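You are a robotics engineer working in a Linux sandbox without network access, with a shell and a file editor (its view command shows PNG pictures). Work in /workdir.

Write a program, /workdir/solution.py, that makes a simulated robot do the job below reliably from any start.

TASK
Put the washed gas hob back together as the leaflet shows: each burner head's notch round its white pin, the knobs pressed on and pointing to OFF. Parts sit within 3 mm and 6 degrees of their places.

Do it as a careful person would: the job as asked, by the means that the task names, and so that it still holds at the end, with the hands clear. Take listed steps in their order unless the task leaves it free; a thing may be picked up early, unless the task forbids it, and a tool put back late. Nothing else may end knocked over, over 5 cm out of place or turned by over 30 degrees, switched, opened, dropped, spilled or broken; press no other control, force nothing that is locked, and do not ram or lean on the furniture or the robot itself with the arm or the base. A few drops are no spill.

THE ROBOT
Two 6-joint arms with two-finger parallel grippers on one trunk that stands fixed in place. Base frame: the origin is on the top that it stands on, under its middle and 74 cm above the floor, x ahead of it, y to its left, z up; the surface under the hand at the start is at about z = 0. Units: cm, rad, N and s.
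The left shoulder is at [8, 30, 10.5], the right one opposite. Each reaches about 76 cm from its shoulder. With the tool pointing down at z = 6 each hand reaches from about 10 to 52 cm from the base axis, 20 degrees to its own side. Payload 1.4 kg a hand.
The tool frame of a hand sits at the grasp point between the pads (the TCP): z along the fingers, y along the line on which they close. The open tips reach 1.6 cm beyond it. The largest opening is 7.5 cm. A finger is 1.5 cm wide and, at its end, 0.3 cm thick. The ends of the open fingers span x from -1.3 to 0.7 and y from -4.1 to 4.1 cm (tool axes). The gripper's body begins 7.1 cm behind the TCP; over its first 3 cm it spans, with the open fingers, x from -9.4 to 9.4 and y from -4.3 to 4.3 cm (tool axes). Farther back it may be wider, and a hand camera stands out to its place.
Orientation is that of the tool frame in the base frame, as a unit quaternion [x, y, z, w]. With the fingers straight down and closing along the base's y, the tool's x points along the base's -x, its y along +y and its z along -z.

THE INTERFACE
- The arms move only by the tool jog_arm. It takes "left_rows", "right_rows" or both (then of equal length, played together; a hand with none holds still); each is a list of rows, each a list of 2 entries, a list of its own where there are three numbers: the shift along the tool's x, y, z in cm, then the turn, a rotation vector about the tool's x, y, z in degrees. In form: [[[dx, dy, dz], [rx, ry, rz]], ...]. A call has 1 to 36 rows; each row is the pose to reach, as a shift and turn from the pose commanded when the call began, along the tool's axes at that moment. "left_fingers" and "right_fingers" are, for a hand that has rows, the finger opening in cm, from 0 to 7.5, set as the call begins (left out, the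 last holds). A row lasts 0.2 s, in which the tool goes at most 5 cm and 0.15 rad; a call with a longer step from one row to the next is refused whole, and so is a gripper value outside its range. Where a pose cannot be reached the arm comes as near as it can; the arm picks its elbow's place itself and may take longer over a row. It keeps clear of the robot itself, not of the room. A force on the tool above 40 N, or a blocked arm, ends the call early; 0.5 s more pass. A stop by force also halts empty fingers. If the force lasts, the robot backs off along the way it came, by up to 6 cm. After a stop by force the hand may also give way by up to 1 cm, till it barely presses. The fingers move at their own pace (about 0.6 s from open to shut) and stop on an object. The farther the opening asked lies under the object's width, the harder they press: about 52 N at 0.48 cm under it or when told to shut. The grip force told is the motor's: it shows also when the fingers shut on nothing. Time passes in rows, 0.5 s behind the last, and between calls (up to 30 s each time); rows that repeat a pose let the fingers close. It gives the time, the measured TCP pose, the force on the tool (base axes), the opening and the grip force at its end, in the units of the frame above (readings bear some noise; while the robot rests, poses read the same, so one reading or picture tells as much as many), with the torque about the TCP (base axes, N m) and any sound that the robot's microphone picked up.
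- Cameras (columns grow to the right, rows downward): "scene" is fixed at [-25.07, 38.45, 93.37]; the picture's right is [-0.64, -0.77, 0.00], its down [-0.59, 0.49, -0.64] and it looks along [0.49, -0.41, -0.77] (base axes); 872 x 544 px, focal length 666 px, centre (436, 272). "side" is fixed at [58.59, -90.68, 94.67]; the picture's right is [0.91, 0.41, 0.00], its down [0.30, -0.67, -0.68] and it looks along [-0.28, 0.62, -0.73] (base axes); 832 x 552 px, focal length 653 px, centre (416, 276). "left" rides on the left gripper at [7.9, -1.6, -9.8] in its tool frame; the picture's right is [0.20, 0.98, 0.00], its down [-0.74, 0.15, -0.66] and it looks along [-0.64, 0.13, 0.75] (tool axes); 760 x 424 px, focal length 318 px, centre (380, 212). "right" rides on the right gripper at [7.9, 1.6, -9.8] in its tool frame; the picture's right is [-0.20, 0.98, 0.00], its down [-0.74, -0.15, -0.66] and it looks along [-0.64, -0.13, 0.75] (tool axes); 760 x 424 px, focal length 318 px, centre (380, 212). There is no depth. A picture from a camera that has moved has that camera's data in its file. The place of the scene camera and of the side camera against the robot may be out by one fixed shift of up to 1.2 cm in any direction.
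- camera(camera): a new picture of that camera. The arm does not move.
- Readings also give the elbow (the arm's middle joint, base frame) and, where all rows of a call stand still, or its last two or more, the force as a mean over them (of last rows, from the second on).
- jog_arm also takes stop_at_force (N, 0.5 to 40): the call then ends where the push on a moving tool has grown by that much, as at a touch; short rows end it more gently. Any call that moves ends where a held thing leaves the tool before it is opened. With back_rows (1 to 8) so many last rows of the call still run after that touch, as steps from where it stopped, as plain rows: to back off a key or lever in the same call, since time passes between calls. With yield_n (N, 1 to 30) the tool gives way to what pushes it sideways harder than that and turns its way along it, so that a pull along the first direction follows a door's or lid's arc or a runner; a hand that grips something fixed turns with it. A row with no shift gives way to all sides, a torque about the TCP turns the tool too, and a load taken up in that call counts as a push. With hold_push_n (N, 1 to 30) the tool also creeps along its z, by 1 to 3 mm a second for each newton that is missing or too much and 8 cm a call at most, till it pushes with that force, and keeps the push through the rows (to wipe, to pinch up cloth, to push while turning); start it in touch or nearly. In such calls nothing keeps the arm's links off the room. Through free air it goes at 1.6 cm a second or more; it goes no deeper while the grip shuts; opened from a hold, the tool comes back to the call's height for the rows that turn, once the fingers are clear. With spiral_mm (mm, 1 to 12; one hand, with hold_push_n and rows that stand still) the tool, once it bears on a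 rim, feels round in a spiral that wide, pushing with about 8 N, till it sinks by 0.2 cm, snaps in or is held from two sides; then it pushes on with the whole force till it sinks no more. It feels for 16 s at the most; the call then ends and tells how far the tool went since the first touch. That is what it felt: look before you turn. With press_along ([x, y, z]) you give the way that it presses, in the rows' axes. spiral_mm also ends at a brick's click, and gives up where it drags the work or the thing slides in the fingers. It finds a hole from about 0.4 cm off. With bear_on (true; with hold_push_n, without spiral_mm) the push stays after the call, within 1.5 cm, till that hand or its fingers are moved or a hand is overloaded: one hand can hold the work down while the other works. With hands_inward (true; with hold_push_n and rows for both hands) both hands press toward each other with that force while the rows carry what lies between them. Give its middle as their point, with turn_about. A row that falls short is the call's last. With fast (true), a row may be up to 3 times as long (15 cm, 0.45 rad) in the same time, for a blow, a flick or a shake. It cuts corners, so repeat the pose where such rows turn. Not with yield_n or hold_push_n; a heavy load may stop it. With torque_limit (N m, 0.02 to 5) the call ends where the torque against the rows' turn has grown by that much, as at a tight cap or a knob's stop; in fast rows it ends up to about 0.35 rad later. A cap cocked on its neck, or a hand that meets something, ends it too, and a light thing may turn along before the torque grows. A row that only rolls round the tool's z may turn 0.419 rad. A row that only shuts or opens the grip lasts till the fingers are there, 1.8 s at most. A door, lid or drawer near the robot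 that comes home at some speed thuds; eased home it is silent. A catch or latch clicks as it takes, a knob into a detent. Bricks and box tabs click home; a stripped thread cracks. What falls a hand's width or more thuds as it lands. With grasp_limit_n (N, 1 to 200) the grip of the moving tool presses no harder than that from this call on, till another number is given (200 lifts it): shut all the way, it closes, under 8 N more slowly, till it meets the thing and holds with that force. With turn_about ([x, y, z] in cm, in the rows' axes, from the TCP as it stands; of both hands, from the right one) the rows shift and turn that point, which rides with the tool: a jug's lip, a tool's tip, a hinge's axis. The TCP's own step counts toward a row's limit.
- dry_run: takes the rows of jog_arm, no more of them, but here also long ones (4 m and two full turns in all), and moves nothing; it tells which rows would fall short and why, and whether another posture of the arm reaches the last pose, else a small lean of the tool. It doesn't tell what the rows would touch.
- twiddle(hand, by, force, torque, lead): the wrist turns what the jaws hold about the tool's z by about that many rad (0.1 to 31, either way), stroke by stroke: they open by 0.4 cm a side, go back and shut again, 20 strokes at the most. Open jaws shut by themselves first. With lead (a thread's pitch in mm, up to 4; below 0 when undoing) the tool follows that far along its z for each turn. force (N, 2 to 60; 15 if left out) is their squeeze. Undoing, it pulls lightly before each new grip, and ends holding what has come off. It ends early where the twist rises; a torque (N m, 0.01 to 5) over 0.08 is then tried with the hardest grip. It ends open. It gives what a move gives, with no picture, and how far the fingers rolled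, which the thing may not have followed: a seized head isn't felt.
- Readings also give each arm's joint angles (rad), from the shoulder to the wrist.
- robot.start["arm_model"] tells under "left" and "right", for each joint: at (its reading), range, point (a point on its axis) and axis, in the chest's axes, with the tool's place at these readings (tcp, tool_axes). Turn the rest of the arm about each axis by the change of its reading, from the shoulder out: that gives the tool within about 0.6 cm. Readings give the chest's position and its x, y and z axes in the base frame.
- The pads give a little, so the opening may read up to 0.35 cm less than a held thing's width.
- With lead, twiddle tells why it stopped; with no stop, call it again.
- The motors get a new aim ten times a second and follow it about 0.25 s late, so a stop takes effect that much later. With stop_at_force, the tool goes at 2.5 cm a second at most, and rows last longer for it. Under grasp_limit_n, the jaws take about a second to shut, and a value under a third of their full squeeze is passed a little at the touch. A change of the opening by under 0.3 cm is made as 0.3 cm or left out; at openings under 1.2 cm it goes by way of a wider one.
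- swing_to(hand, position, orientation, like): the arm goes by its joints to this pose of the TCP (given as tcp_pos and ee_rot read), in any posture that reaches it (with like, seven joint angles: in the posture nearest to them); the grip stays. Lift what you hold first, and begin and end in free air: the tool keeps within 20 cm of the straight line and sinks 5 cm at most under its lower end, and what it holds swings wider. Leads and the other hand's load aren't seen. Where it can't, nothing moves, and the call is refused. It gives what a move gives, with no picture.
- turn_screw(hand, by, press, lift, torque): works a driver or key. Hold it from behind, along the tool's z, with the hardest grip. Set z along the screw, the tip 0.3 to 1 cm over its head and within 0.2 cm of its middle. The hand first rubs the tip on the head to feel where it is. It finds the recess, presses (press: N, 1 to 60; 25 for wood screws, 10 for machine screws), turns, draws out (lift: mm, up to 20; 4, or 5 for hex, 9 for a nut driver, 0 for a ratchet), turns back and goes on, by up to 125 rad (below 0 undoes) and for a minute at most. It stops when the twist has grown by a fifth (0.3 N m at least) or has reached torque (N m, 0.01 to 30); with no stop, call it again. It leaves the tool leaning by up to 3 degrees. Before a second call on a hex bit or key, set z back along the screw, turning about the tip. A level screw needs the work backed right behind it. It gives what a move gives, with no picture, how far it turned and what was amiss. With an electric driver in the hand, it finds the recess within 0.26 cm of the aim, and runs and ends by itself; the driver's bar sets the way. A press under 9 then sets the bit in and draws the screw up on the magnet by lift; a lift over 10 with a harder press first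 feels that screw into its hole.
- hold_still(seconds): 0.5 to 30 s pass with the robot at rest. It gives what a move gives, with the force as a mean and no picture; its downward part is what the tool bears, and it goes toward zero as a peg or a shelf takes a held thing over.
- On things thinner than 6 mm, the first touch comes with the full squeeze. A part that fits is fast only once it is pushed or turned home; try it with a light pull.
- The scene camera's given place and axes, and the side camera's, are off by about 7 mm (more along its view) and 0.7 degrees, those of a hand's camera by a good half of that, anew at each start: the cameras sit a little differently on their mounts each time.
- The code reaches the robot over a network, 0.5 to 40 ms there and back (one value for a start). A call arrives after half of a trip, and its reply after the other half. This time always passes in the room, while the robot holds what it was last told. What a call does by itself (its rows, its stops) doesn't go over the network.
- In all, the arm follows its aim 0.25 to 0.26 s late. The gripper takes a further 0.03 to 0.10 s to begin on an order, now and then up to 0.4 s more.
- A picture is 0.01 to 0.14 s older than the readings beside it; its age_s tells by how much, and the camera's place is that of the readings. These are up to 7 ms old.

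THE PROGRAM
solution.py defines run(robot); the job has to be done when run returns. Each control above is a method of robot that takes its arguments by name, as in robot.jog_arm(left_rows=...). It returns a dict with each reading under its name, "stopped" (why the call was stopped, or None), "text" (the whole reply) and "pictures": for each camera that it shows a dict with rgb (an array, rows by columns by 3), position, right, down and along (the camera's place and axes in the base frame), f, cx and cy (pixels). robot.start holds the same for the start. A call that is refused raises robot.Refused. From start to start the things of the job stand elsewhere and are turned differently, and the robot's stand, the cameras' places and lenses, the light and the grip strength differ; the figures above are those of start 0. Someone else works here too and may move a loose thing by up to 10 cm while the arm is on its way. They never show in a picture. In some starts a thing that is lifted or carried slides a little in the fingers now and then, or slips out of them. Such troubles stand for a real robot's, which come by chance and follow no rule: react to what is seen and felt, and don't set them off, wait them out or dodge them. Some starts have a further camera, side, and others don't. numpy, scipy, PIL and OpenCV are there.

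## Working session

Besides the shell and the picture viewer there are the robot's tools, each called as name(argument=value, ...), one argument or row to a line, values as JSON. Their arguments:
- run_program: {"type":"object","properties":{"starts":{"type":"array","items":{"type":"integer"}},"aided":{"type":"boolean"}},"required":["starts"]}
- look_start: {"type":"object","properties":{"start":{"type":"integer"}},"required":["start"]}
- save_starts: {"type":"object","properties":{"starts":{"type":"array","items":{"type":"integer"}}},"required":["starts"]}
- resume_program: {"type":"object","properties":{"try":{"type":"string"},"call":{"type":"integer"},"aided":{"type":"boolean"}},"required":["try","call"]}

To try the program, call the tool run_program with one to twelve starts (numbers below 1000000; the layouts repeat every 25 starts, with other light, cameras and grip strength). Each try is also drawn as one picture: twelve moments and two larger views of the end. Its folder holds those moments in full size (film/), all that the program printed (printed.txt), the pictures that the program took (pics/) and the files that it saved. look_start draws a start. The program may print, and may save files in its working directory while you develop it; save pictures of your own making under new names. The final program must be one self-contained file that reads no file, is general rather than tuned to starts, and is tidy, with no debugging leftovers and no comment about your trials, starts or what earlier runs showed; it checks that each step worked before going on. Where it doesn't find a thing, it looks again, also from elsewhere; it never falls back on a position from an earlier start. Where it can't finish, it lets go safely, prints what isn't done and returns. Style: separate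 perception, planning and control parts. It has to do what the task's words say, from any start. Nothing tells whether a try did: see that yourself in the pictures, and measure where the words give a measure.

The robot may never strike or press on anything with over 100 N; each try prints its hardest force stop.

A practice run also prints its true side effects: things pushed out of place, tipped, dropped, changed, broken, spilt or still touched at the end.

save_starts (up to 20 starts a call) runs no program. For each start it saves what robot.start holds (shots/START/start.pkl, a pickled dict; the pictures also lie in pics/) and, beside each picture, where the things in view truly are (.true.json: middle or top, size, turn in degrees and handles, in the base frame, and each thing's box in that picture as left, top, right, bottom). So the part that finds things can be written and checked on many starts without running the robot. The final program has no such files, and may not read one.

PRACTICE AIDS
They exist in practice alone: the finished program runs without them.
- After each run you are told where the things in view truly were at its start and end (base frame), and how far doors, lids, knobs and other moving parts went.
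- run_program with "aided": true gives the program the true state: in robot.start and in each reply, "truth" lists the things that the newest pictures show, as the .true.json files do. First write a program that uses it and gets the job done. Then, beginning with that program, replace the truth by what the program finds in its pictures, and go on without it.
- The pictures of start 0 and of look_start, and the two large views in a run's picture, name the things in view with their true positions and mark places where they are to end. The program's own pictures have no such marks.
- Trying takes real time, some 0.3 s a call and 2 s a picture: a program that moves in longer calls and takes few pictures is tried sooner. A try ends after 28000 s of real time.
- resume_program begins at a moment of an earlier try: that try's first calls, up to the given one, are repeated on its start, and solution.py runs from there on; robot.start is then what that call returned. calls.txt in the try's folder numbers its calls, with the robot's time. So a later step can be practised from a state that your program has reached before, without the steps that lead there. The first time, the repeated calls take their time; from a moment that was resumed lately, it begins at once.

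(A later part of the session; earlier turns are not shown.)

View /tmp/scene_0.png

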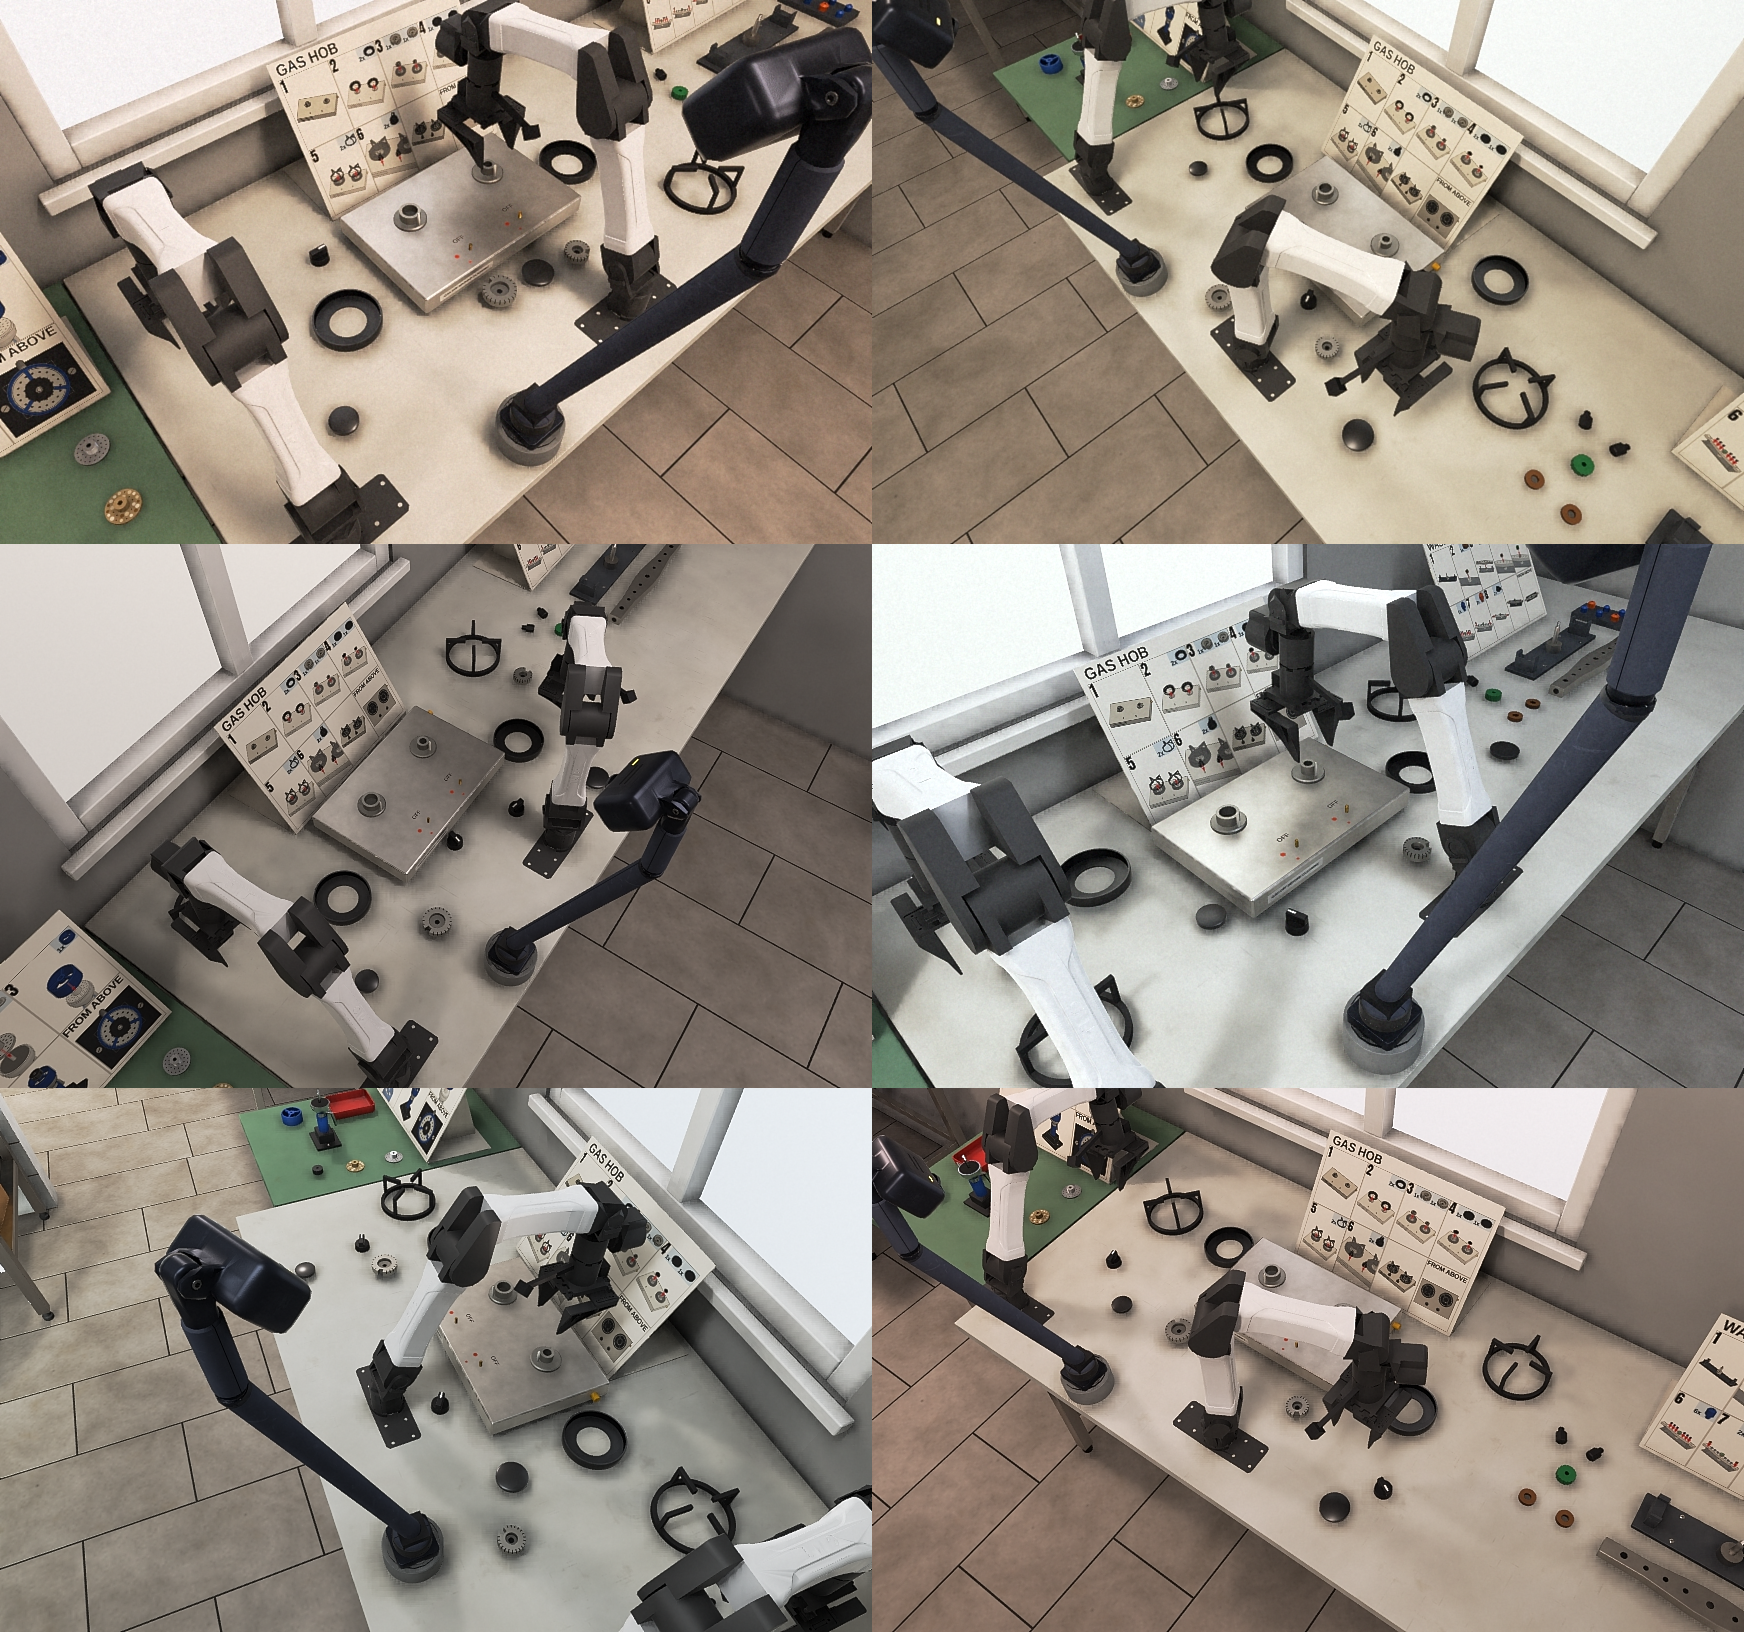

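View /tmp/scene_6.png

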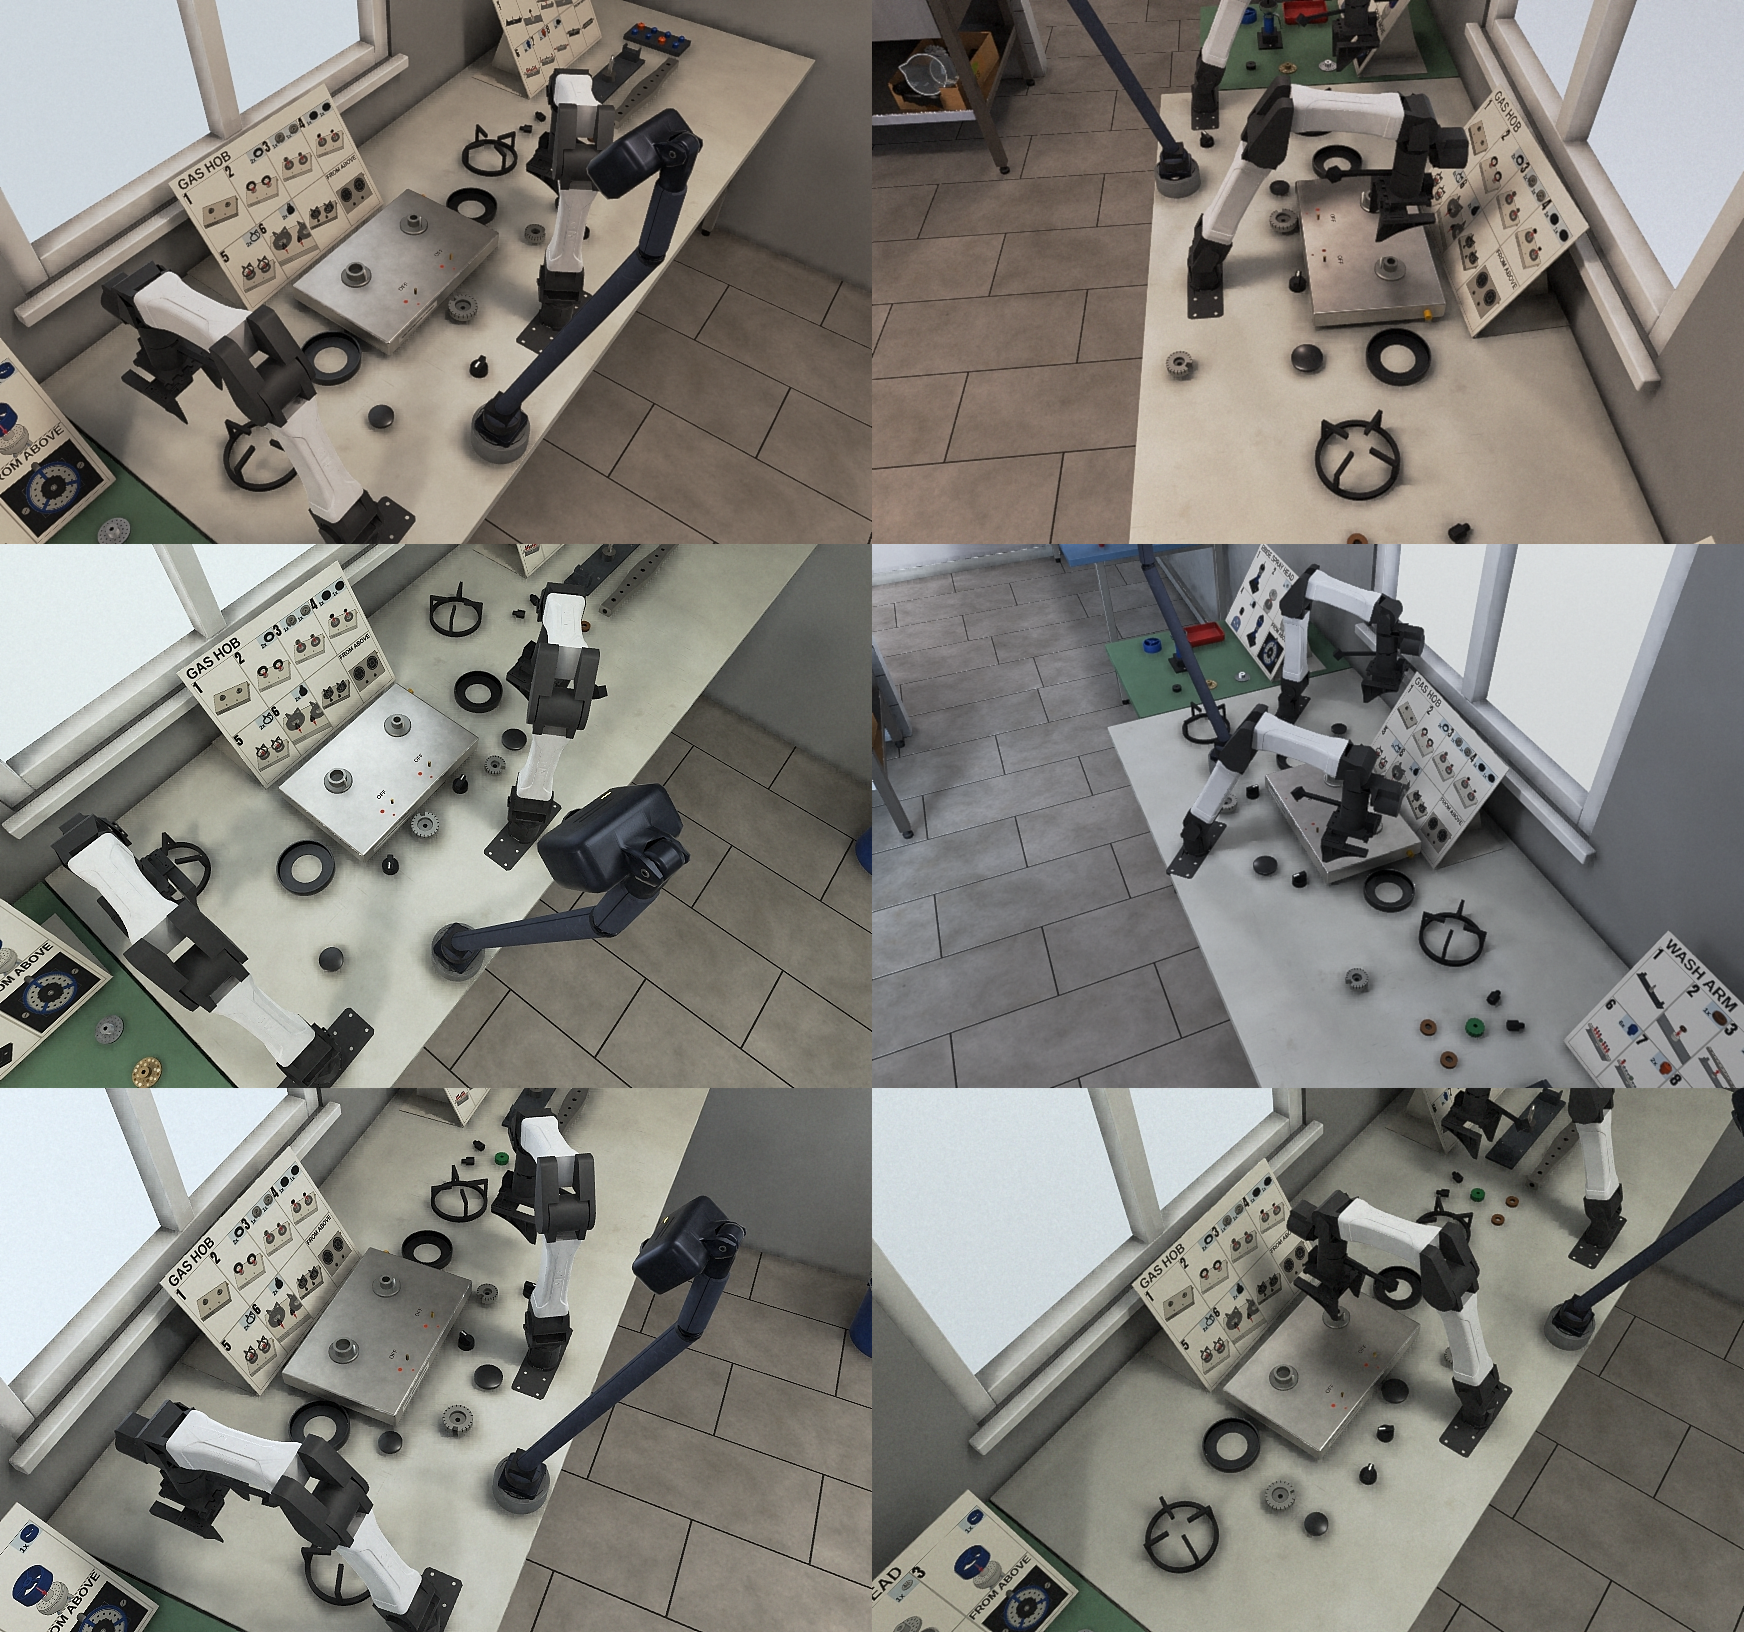

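View /tmp/scene_12.png

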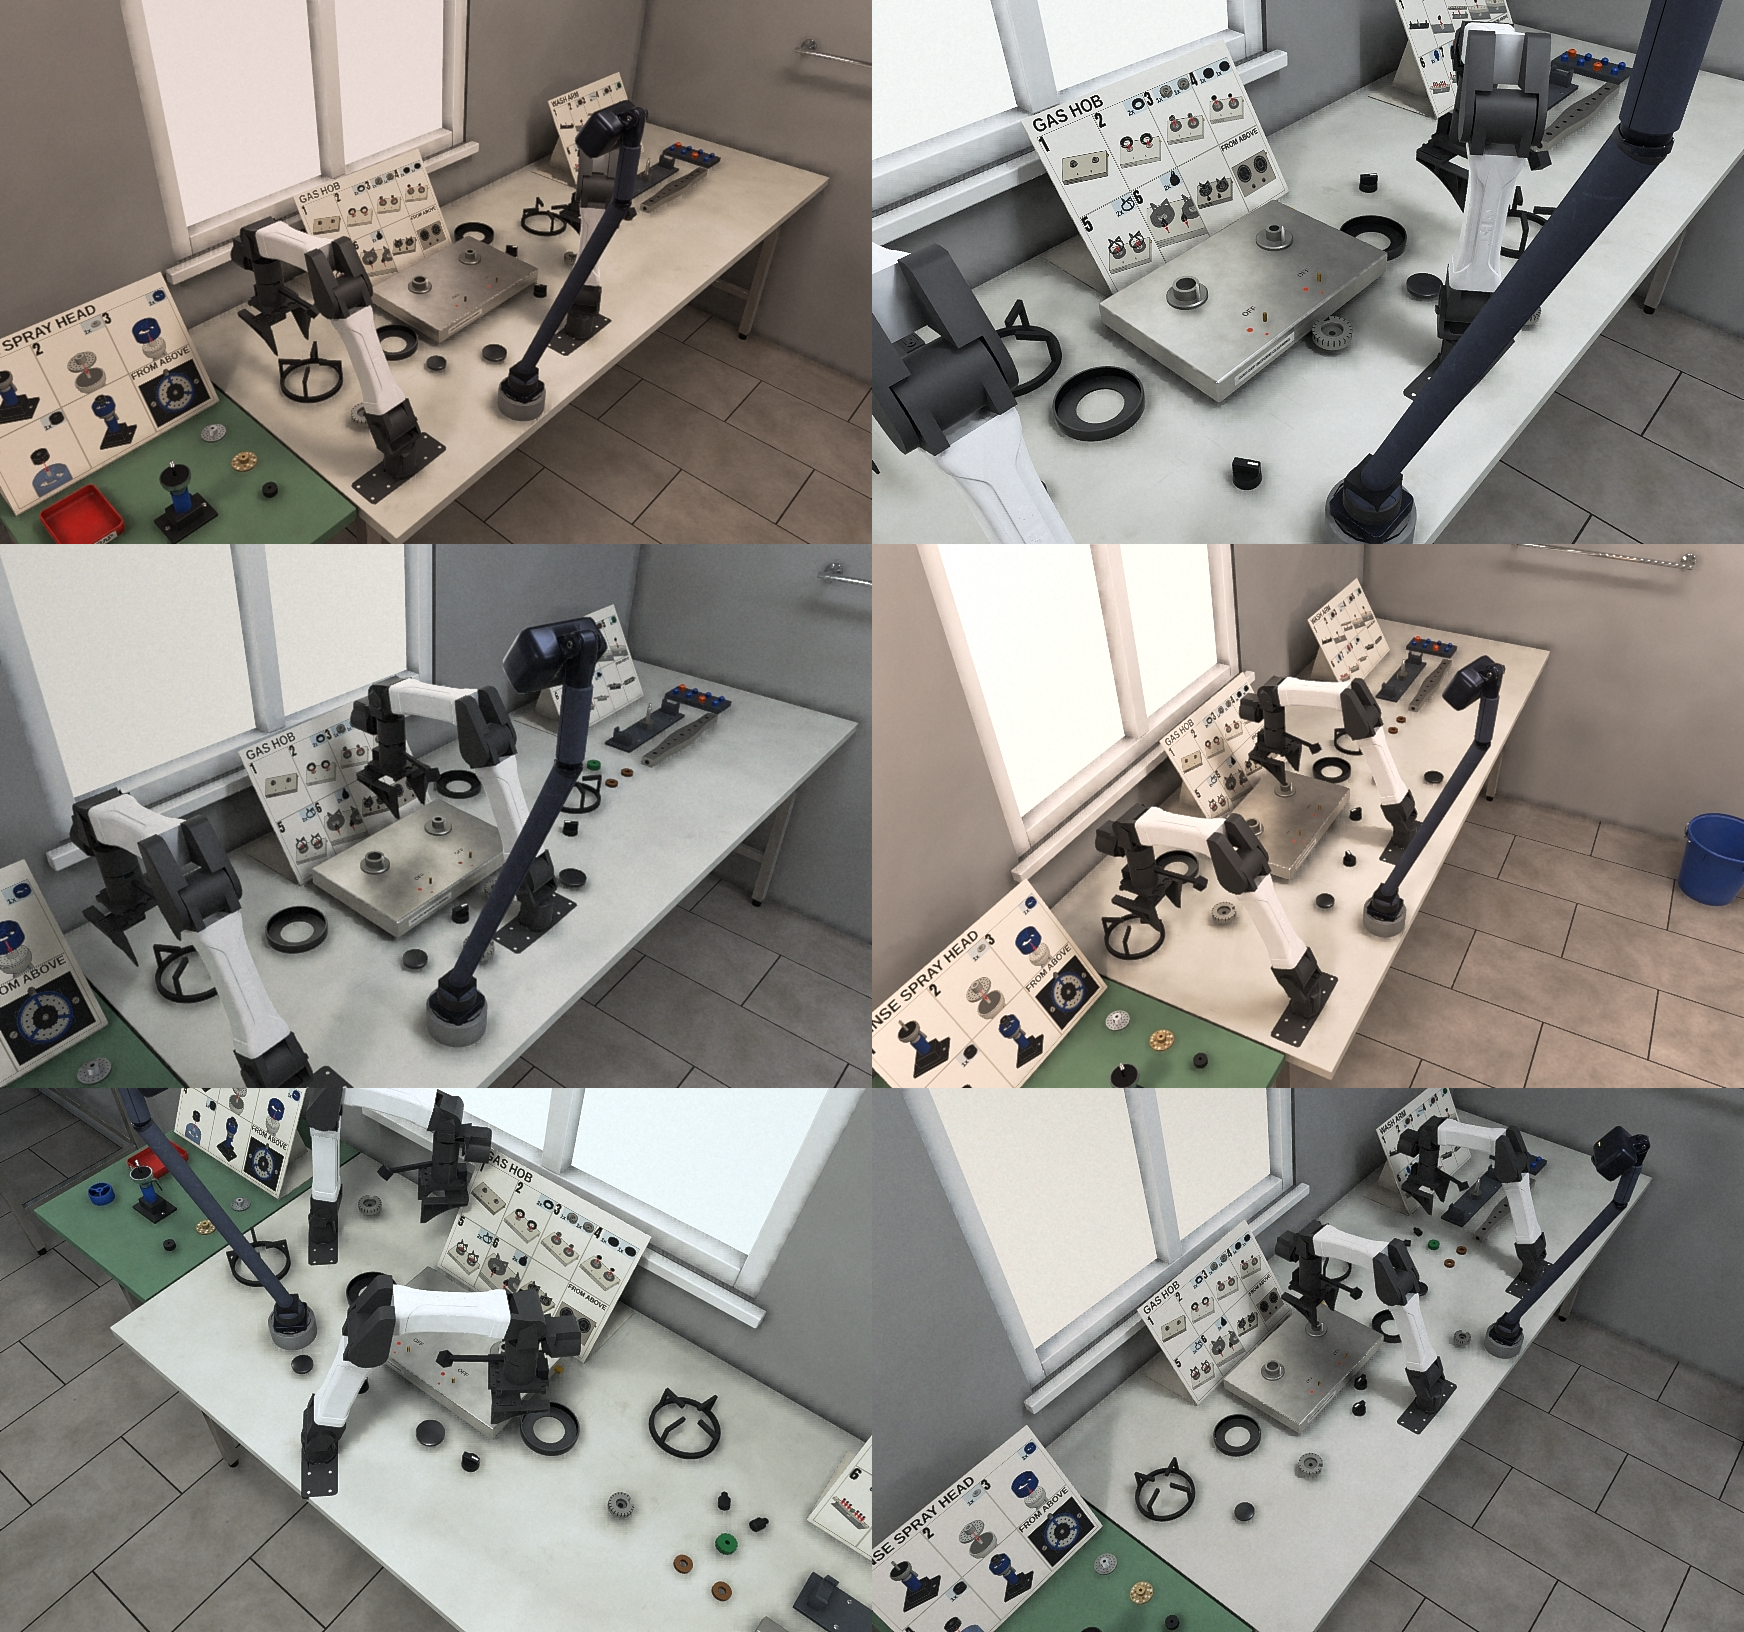

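```bash
cd /workdir; python3 -c "
from PIL import Image
im=Image.open('shots/13/pics/000_scene.png').crop((130,30,540,410)).resize((1640,1520),Image.LANCZOS); im.save('/tmp/a.png')
"; python3 - <<'EOF'
import json
for c in ['left','right']:
    print(open(f'/workdir/shots/0/pics/000_{c}.true.json').read()[:600])
EOF
```

```text
{"time_s": 0.0, "things": [{"name": "spill ring", "centre": [34.0, 8.6, 0.9], "size": [11.8, 11.8, 1.8], "yaw": -135.0, "tilt": 0, "foot_top_z": [0.0, 1.8], "box": [0, 0, 117, 37]}, {"name": "large burner head", "centre": [21.4, -14.4, 1.3], "size": [5.6, 5.6, 2.6], "yaw": 97.0, "tilt": 0, "foot_top_z": [0.0, 2.6]}, {"name": "large burner cap", "centre": [20.4, -22.9, 0.8], "size": [5.8, 5.8, 1.5], "yaw": 177.0, "tilt": 0, "foot_top_z": [0.0, 1.5]}, {"name": "pan support", "centre": [56.7, 24.8, 3.1], "size": [13.8, 13.8, 6.2], "yaw": 157.0, "tilt": 0, "foot_top_z": [0.0, 6.2], "box": [262, 19
{"time_s": 0.0, "things": [{"name": "spill ring", "centre": [34.0, 8.6, 0.9], "size": [11.8, 11.8, 1.8], "yaw": -135.0, "tilt": 0, "foot_top_z": [0.0, 1.8]}, {"name": "large burner head", "centre": [21.4, -14.4, 1.3], "size": [5.6, 5.6, 2.6], "yaw": 97.0, "tilt": 0, "foot_top_z": [0.0, 2.6]}, {"name": "large burner cap", "centre": [20.4, -22.9, 0.8], "size": [5.8, 5.8, 1.5], "yaw": 177.0, "tilt": 0, "foot_top_z": [0.0, 1.5]}, {"name": "pan support", "centre": [56.7, 24.8, 3.1], "size": [13.8, 13.8, 6.2], "yaw": 157.0, "tilt": 0, "foot_top_z": [0.0, 6.2]}, {"name": "spill ring", "centre": [37.2
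```

View /tmp/a.png

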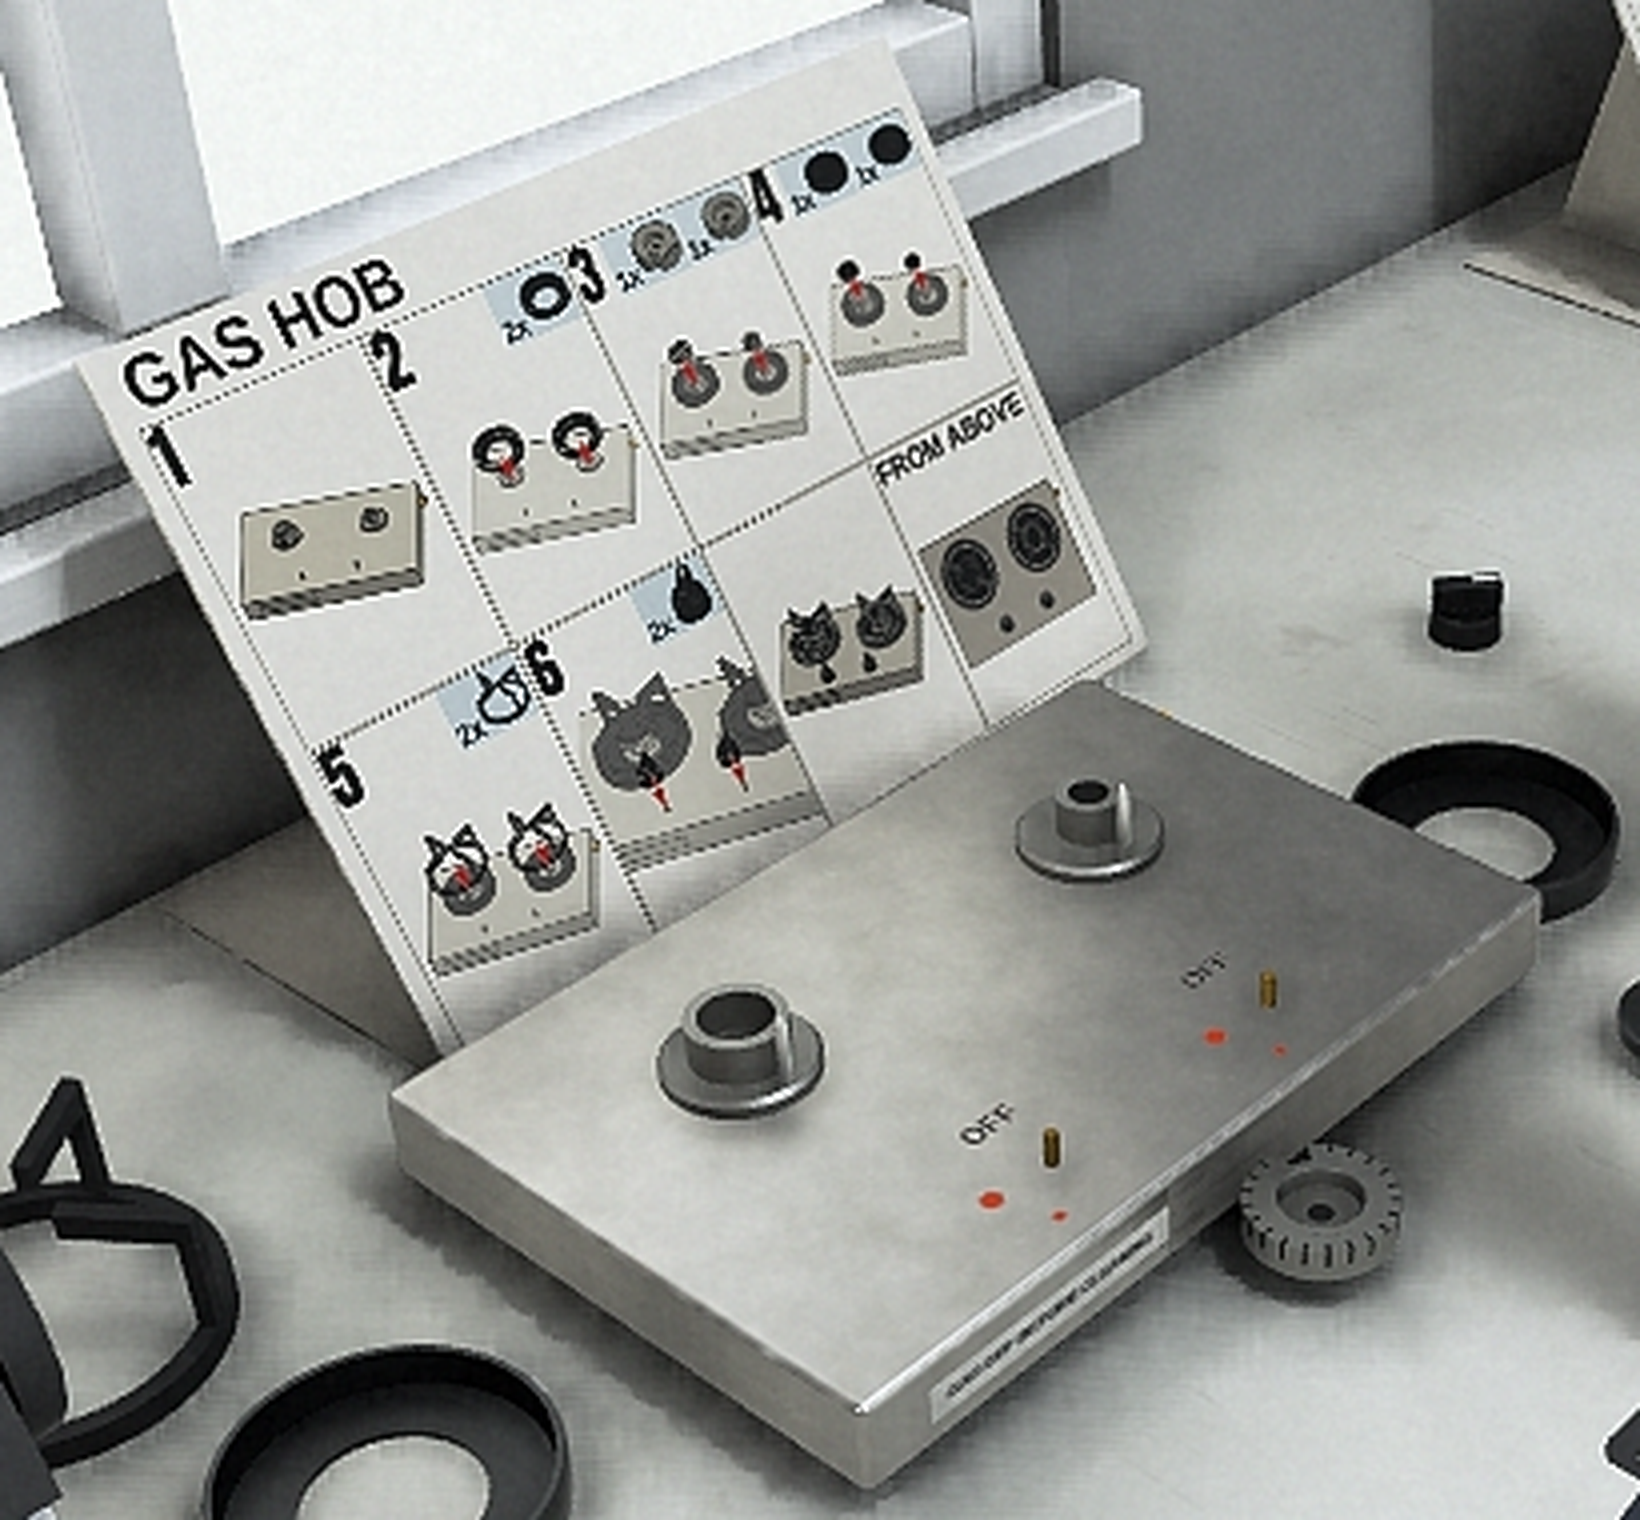

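```bash
mkdir -p /workdir/dev; cd /workdir/dev; cat > kin.py <<'EOF'
import numpy as np
from scipy.spatial.transform import Rotation as Rot
def rv(v): return Rot.from_rotvec(v).as_matrix()
def Rz(a): return rv([0,0,a])
DOWN=np.array([[-1.,0,0],[0,1,0],[0,0,-1]])
class Kin:
    def __init__(s,start,side):
        m=start['arm_model'][side]
        s.idx=[0,1,3,4,5,6]
        c=np.array(start['chest position'])
        s.at=np.array(m['at'])[s.idx]; s.rng=np.array(m['range'])[s.idx]
        s.pt=np.array(m['point'])[s.idx]+c; s.ax=np.array(m['axis'])[s.idx]
        s.ax/=np.linalg.norm(s.ax,axis=1)[:,None]
        s.tcp=np.array(m['tcp'])+c; s.R=Rot.from_matrix(np.array(m['tool_axes']).T).as_matrix()
    def fk(s,q,full=False):
        R=np.eye(3); t=np.zeros(3); P=[];A=[]
        for i in range(6):
            P.append(R@s.pt[i]+t);A.append(R@s.ax[i])
            Ri=rv(s.ax[i]*(q[i]-s.at[i]))
            t=t+R@(s.pt[i]-Ri@s.pt[i]); R=R@Ri
        if full: return R@s.tcp+t,R@s.R,np.array(P),np.array(A)
        return R@s.tcp+t,R@s.R
    def ik(s,p,R,q0=None):
        if q0 is None:
            d=p-s.pt[0]; az=np.arctan2(d[1],d[0])
            q0=np.array([az*s.ax[0][2],0.5,1.3,1.3,1.57,0])
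        q=np.array(q0,float)
        for it in range(80):
            pp,RR,P,A=s.fk(q,True)
            e=np.r_[p-pp,20*Rot.from_matrix(R@RR.T).as_rotvec()]
            if np.linalg.norm(e)<0.01: break
            J=np.r_[np.cross(A,pp-P).T,20*A.T]
            dq=np.linalg.solve(J.T@J+1.0*np.eye(6),J.T@e)
            dq*=min(1,0.4/np.abs(dq).max())
            q=np.clip(q+dq,s.rng[:,0],s.rng[:,1])
        return q,np.linalg.norm(e)
EOF
cat > t1.py <<'EOF'
from kin import *
import pickle
d=pickle.load(open('../shots/0/start.pkl','rb'))
k=Kin(d,'right')
print(k.fk(k.at))
for z in [1,6,10,15,20,25,30,35]:
    ok=[r for r in range(0,80) if k.ik(np.array([6+r,-30,z]),DOWN)[1]<0.05]
    print(z,ok[0] if ok else None,ok[-1] if ok else None)
for tilt in [-40,-20,10,20,30,45]:
  for z in [2,6,15,25]:
    ok=[r for r in range(0,80) if k.ik(np.array([6+r,-30,z]),rv([0,-np.radians(tilt),0])@DOWN)[1]<0.05]
    print('tilt',tilt,z,ok[0] if ok else None,ok[-1] if ok else None)
EOF
python3 t1.py
```

```text
(array([ 39.31, -29.62,  12.77]), array([[-0.9996298 ,  0.00341151, -0.0269931 ],
       [ 0.00328863,  0.99998403,  0.00459509],
       [ 0.02700835,  0.00450462, -0.99962506]]))
1 1 46
6 1 44
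10 4 41
15 10 34
20 None None
25 None None
30 None None
35 None None
tilt -40 2 0 23
tilt -40 6 0 18
tilt -40 15 None None
tilt -40 25 None None
tilt -20 2 0 35
tilt -20 6 0 31
tilt -20 15 None None
tilt -20 25 None None
tilt 10 2 1 51
tilt 10 6 2 49
tilt 10 15 8 43
tilt 10 25 None None
tilt 20 2 2 55
tilt 20 6 2 53
tilt 20 15 6 49
tilt 20 25 20 35
tilt 30 2 6 59
tilt 30 6 3 58
tilt 30 15 5 53
tilt 30 25 13 45
tilt 45 2 13 66
tilt 45 6 10 65
tilt 45 15 4 61
tilt 45 25 7 54
```

```bash
cd /workdir/dev; cat > ex1.py <<'EOF'
def quat(R): return Rot.from_matrix(R).as_quat().tolist()
def pose_for_view(k,target,dist,tilt,roll=0.0,ang=22):
    """tool tilted outward by tilt; target is on a ray 'ang' deg from tool z in front of the camera"""
    target=np.array(target,float)
    d=target-k.pt[0]; az=np.arctan2(d[1],d[0])
    R=Rz(az)@rv([0,-np.radians(tilt),0])@DOWN@Rz(np.radians(roll))
    a=np.radians(ang)
    pt=np.array([7.9,0,-9.8])+dist*np.array([-np.sin(a),0,np.cos(a)])
    return target-R@pt,R
def run(robot):
    K={s:Kin(robot.start,s) for s in('left','right')}
    def view(side,target,dist,tilt,roll=0,ang=22):
        p,R=pose_for_view(K[side],target,dist,tilt,roll,ang)
        q,e=K[side].ik(p,R)
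        print('view',side,target,p.round(1),'ik',round(e,2))
        try:
            r=robot.swing_to(hand=side,position=p.tolist(),orientation=quat(R))
            print(r['text'])
            r=robot.camera(camera=side)
        except robot.Refused as ex: print('refused',ex)
    r=robot.jog_arm(right_rows=[[[0,0,-1],[0,0,0]]])
    print(r['text'],r.keys(),list(r['pictures']))
    # leaflet
    view('right',[62,-12,18],18,40,0,25)
    view('right',[62,-34,18],18,40,0,25)
    view('right',[59,-36,8],17,35,0,25)
    view('right',[59,-26,8],17,35,0,25)
    view('right',[59,-14,8],17,35,0,25)
    # hob
    view('right',[38,-24,4],24,10,0,15)
    view('right',[43,-15,6],16,0,0,25)
    view('right',[43,-33,6],16,0,0,25)
    view('right',[30,-19,5],14,0,0,25)
    view('right',[30,-29,5],14,0,0,25)
    view('right',[21.4,-14.4,2],17,0,0,20)
    view('right',[18.8,-31.1,2],17,0,0,20)
    view('right',[14.9,-38.9,2],17,0,0,20)
    view('right',[15.1,-63.2,2],24,0,0,20)
    view('right',[37.2,-48.7,2],22,0,0,20)
    view('left',[34,8.6,2],20,0,0,20)
    view('left',[19.1,19.8,1],15,0,0,20)
    view('left',[48.7,4.4,1],17,25,0,25)
    view('left',[56.7,24.8,1],24,25,0,25)
    robot.camera(camera='scene')
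EOF
cat kin.py ex1.py > ../solution.py
```

```text
(no output)
```

run_program(
  starts=[0],
  aided=true,
)

```text
start 0: the program ran to its end; ended at 23 s after 39 calls; force stops 0; side effects: none; picture: runs/003_start0/film.png
truly, at the start (base frame, cm): spill ring middle [34.0, 8.6, 0.9], turned -135.0 degrees; large burner head middle [21.4, -14.4, 1.3], turned 97.0 degrees; large burner cap middle [20.4, -22.9, 0.8], turned 177.0 degrees; pan support middle [56.7, 24.8, 3.1], turned 157.0 degrees; spill ring middle [37.2, -48.7, 0.9], turned -81.0 degrees; small burner head middle [18.8, -31.1, 1.3], turned -55.0 degrees; small burner cap middle [19.1, 19.8, 0.8], turned -8.0 degrees; pan support middle [15.1, -63.2, 3.1], turned 94.0 degrees; hob knob middle [48.7, 4.4, 1.5], turned 179.0 degrees; hob knob middle [14.9, -38.9, 1.5], turned 134.0 degrees; new spray plate middle [39.5, 50.5, 0.8], turned -90.0 degrees; hob leaflet middle [63.8, -23.9, 13.3], turned -92.0 degrees; limescaled spray plate middle [28.5, 50.5, 0.8], turned -90.0 degrees; clamping knob middle [18.5, 51.5, 0.9], turned -90.0 degrees; spray head leaflet middle [56.4, 65.5, 13.3], turned -90.0 degrees
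truly, at the end (base frame, cm): spill ring middle [40.7, 12.0, 0.9], turned -134.0 degrees; large burner head middle [21.4, -14.4, 1.3], turned 97.0 degrees; large burner cap middle [20.4, -22.9, 0.8], turned 177.0 degrees; pan support middle [56.7, 24.8, 3.1], turned 157.0 degrees; spill ring middle [37.2, -48.7, 0.9], turned -81.0 degrees; small burner head middle [18.8, -31.1, 1.3], turned -55.0 degrees; small burner cap middle [19.1, 19.8, 0.8], turned -8.0 degrees; pan support middle [15.1, -63.2, 3.1], turned 94.0 degrees; hob knob middle [48.7, 4.4, 1.5], turned 179.0 degrees; hob knob middle [14.9, -38.9, 1.5], turned 134.0 degrees; new spray plate middle [39.5, 50.5, 0.8], turned -90.0 degrees; limescaled spray plate middle [28.5, 50.5, 0.8], turned -90.0 degrees; bearing ring middle [28.5, -81.0, 0.5], turned -90.0 degrees; hob leaflet middle [63.8, -23.9, 13.3], turned -92.0 degrees; thumb nut middle [36.5, -85.0, 0.9], turned -90.0 degrees; spray head leaflet middle [56.4, 65.5, 13.3], turned -90.0 degrees
inger_force: 0.0
right_joint angles: [-0.541, 0.562, 0.0, 1.079, 1.499, 1.566, -0.009]
right_elbow: [19.8, -38.3, 32.8]
chest position: [0.01, -0.0, 10.5]
chest axes: [[1.0, 0.0, 0.0], [0.0, 1.0, 0.0], [0.0, 0.0, 1.0]]
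view left [19.1, 19.8, 1] [21.3 18.1  5.3] ik 0.0
t: 20.0
left_tcp_pos: [21.44, 18.02, 5.37]
left_ee_rot: [0.326, 0.945, -0.001, -0.002]
left_contact_force: [2.9, -1.8, 0.7]
left_moment: [-0.01, 0.06, -0.05]
left_gripper_width: 7.5
left_finger_force: 0.0
left_joint angles: [0.658, -0.079, 0.0, 2.189, 1.035, 1.567, -0.007]
left_elbow: [6.0, 30.0, 36.78]
right_tcp_pos: [37.33, -48.82, 13.04]
right_ee_rot: [0.263, 0.965, 0.003, 0.001]
right_contact_force: [-4.5, 1.4, -3.0]
right_moment: [-0.04, -0.03, 0.03]
right_gripper_width: 7.5
right_finger_force: 0.0
right_joint angles: [-0.541, 0.562, 0.0, 1.079, 1.499, 1.566, -0.009]
right_elbow: [19.8, -38.3, 32.8]
chest position: [0.01, -0.0, 10.5]
chest axes: [[1.0, 0.0, 0.0], [0.0, 1.0, 0.0], [0.0, 0.0, 1.0]]
view left [48.7, 4.4, 1] [47.2  5.3  6.4] ik 0.0
t: 21.4
left_tcp_pos: [46.68, 5.31, 6.48]
left_ee_rot: [0.258, 0.943, -0.058, 0.203]
left_contact_force: [-6.6, 3.3, -1.8]
left_moment: [-0.08, 0.01, 0.06]
left_gripper_width: 7.5
left_finger_force: 0.0
left_joint angles: [0.545, 0.585, 0.0, 1.319, 0.812, 1.569, 0.009]
left_elbow: [20.2, 21.39, 32.49]
right_tcp_pos: [37.34, -48.84, 13.04]
right_ee_rot: [0.264, 0.965, 0.003, 0.001]
right_contact_force: [-3.3, 1.5, -1.8]
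right_moment: [0.01, -0.02, 0.0]
right_gripper_width: 7.5
right_finger_force: 0.1
right_joint angles: [-0.543, 0.564, 0.0, 1.079, 1.499, 1.566, -0.009]
right_elbow: [19.8, -38.3, 32.8]
chest position: [0.01, -0.0, 10.5]
chest axes: [[1.0, 0.0, 0.0], [0.0, 1.0, 0.0], [0.0, 0.0, 1.0]]
view left [56.7, 24.8, 1] [49.7 25.5 10.9] ik 0.0
t: 22.5
left_tcp_pos: [50.32, 25.6, 10.87]
left_ee_rot: [0.045, 0.974, -0.009, 0.222]
left_contact_force: [4.1, 0.6, 1.7]
left_moment: [-0.01, -0.08, 0.05]
left_gripper_width: 7.5
left_finger_force: 0.1
left_joint angles: [0.101, 0.422, 0.0, 1.393, 0.876, 1.578, 0.009]
left_elbow: [18.8, 28.7, 34.59]
right_tcp_pos: [37.35, -48.81, 13.04]
right_ee_rot: [0.263, 0.965, 0.003, 0.001]
right_contact_force: [-4.2, 1.5, -1.5]
right_moment: [-0.01, 0.02, 0.03]
right_gripper_width: 7.5
right_finger_force: 0.1
right_joint angles: [-0.541, 0.564, 0.0, 1.079, 1.499, 1.566, -0.009]
right_elbow: [19.8, -38.3, 32.8]
chest position: [0.01, -0.0, 10.5]
chest axes: [[1.0, 0.0001, 0.0], [-0.0001, 1.0, 0.0], [0.0, 0.0, 1.0]]
```

```bash
cd /workdir; ls runs/003_start0 runs/003_start0/pics; head -40 runs/003_start0/printed.txt; head -5 runs/003_start0/calls.txt; cat > dev/mont.py <<'EOF'
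import sys
from PIL import Image, ImageDraw
def mont(files,out='/tmp/a.png',cols=2,scale=1.0,rot=True):
    ims=[]
    for f in files:
        im=Image.open(f).convert('RGB')
        if rot and ('left' in f.split('/')[-1] or 'right' in f.split('/')[-1]): im=im.rotate(180)
        im=im.resize((int(im.width*scale),int(im.height*scale)),Image.LANCZOS)
        ImageDraw.Draw(im).text((4,4),f.split('/')[-1],fill=(255,0,255))
        ims.append(im)
    w=max(i.width for i in ims);h=max(i.height for i in ims)
    M=Image.new('RGB',(w*cols,h*((len(ims)+cols-1)//cols)))
    for i,im in enumerate(ims): M.paste(im,((i%cols)*w,(i//cols)*h))
    M.save(out)
if __name__=='__main__':
    mont(sys.argv[3:],cols=int(sys.argv[1]),scale=float(sys.argv[2]))
EOF
```

```text
runs/003_start0:
calls.txt
film
film.png
pics
printed.txt
solution.py

runs/003_start0/pics:
000_left.json
000_left.png
000_right.json
000_right.png
000_scene.json
000_scene.png
000_side.json
000_side.png
004_right.json
004_right.png
006_right.json
006_right.png
008_right.json
008_right.png
011_right.json
011_right.png
013_right.json
013_right.png
015_right.json
015_right.png
017_right.json
017_right.png
019_right.json
019_right.png
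022_right.json
022_right.png
024_right.json
024_right.png
026_right.json
026_right.png
028_right.json
028_right.png
031_right.json
031_right.png
033_right.json
033_right.png
035_left.json
035_left.png
037_left.json
037_left.png
040_left.json
040_left.png
042_left.json
042_left.png
043_scene.json
043_scene.png
t: 0.8
left_tcp_pos: [39.27, 29.54, 12.58]
left_ee_rot: [-0.001, 1.0, -0.003, -0.011]
left_contact_force: [1.0, 0.8, 0.7]
left_moment: [-0.02, 0.02, -0.02]
left_gripper_width: 7.5
left_finger_force: 0.2
left_joint angles: [0.009, 0.431, 0.0, 1.299, 1.433, 1.564, 0.01]
left_elbow: [19.01, 29.92, 34.51]
right_tcp_pos: [39.23, -29.61, 13.69]
right_ee_rot: [0.002, 1.0, 0.003, -0.013]
right_contact_force: [-4.4, -0.6, -3.3]
right_moment: [0.02, -0.09, -0.01]
right_gripper_width: 7.5
right_finger_force: 0.1
right_joint angles: [0.009, 0.442, 0.0, 1.243, 1.485, 1.566, 0.01]
right_elbow: [19.32, -29.88, 34.4]
right joints allow a turn about the tool's z of: [2.094, -2.094]
chest position: [0.01, -0.0, 10.5]
chest axes: [[1.0, 0.0, 0.0], [0.0, 1.0, 0.0], [0.0, 0.0, 1.0]] dict_keys(['stopped', 'text', 't', 'left_tcp_pos', 'left_ee_rot', 'left_contact_force', 'left_moment', 'left_gripper_width', 'left_finger_force', 'left_joint angles', 'left_elbow', 'right_tcp_pos', 'right_ee_rot', 'right_contact_force', 'right_moment', 'right_gripper_width', 'right_finger_force', 'right_joint angles', 'right_elbow', "right joints allow a turn about the tool's z of", 'chest position', 'chest axes', 'truth', 'pictures']) []
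view right [62, -12, 18] [ 58.2 -13.2  23.2] ik 1.27
refused it found no way there; nothing moved
view right [62, -34, 18] [ 58.  -33.7  23.2] ik 0.01
t: 2.1
left_tcp_pos: [39.27, 29.55, 12.58]
left_ee_rot: [-0.001, 1.0, -0.003, -0.011]
left_contact_force: [0.5, 0.0, 1.0]
left_moment: [0.01, -0.01, -0.04]
left_gripper_width: 7.5
left_finger_force: 0.0
left_joint angles: [0.009, 0.431, 0.0, 1.299, 1.433, 1.564, 0.01]
left_elbow: [19.01, 29.92, 34.51]
right_tcp_pos: [57.4, -33.37, 22.95]
right_ee_rot: [0.034, 0.944, -0.008, 0.329]
right_contact_force: [-7.7, 1.1, -4.3]
right_moment: [0.02, 0.06, -0.03]
right_gripper_width: 7.5
right_finger_force: 0.1
right_joint angles: [-0.068, 0.691, 0.0, 0.546, 1.234, 1.566, 0.007]
right_elbow: [24.81, -31.3, 30.79]
1 0.8 s jog_arm
2 2.1 s swing_to
3 2.1 s camera
4 3.3 s swing_to
5 3.3 s camera
```

```bash
cd /workdir; p=runs/003_start0/pics; python3 dev/mont.py 2 1.2 $p/004_right.png $p/006_right.png $p/008_right.png $p/011_right.png $p/013_right.png $p/015_right.png
```

```text
(no output)
```

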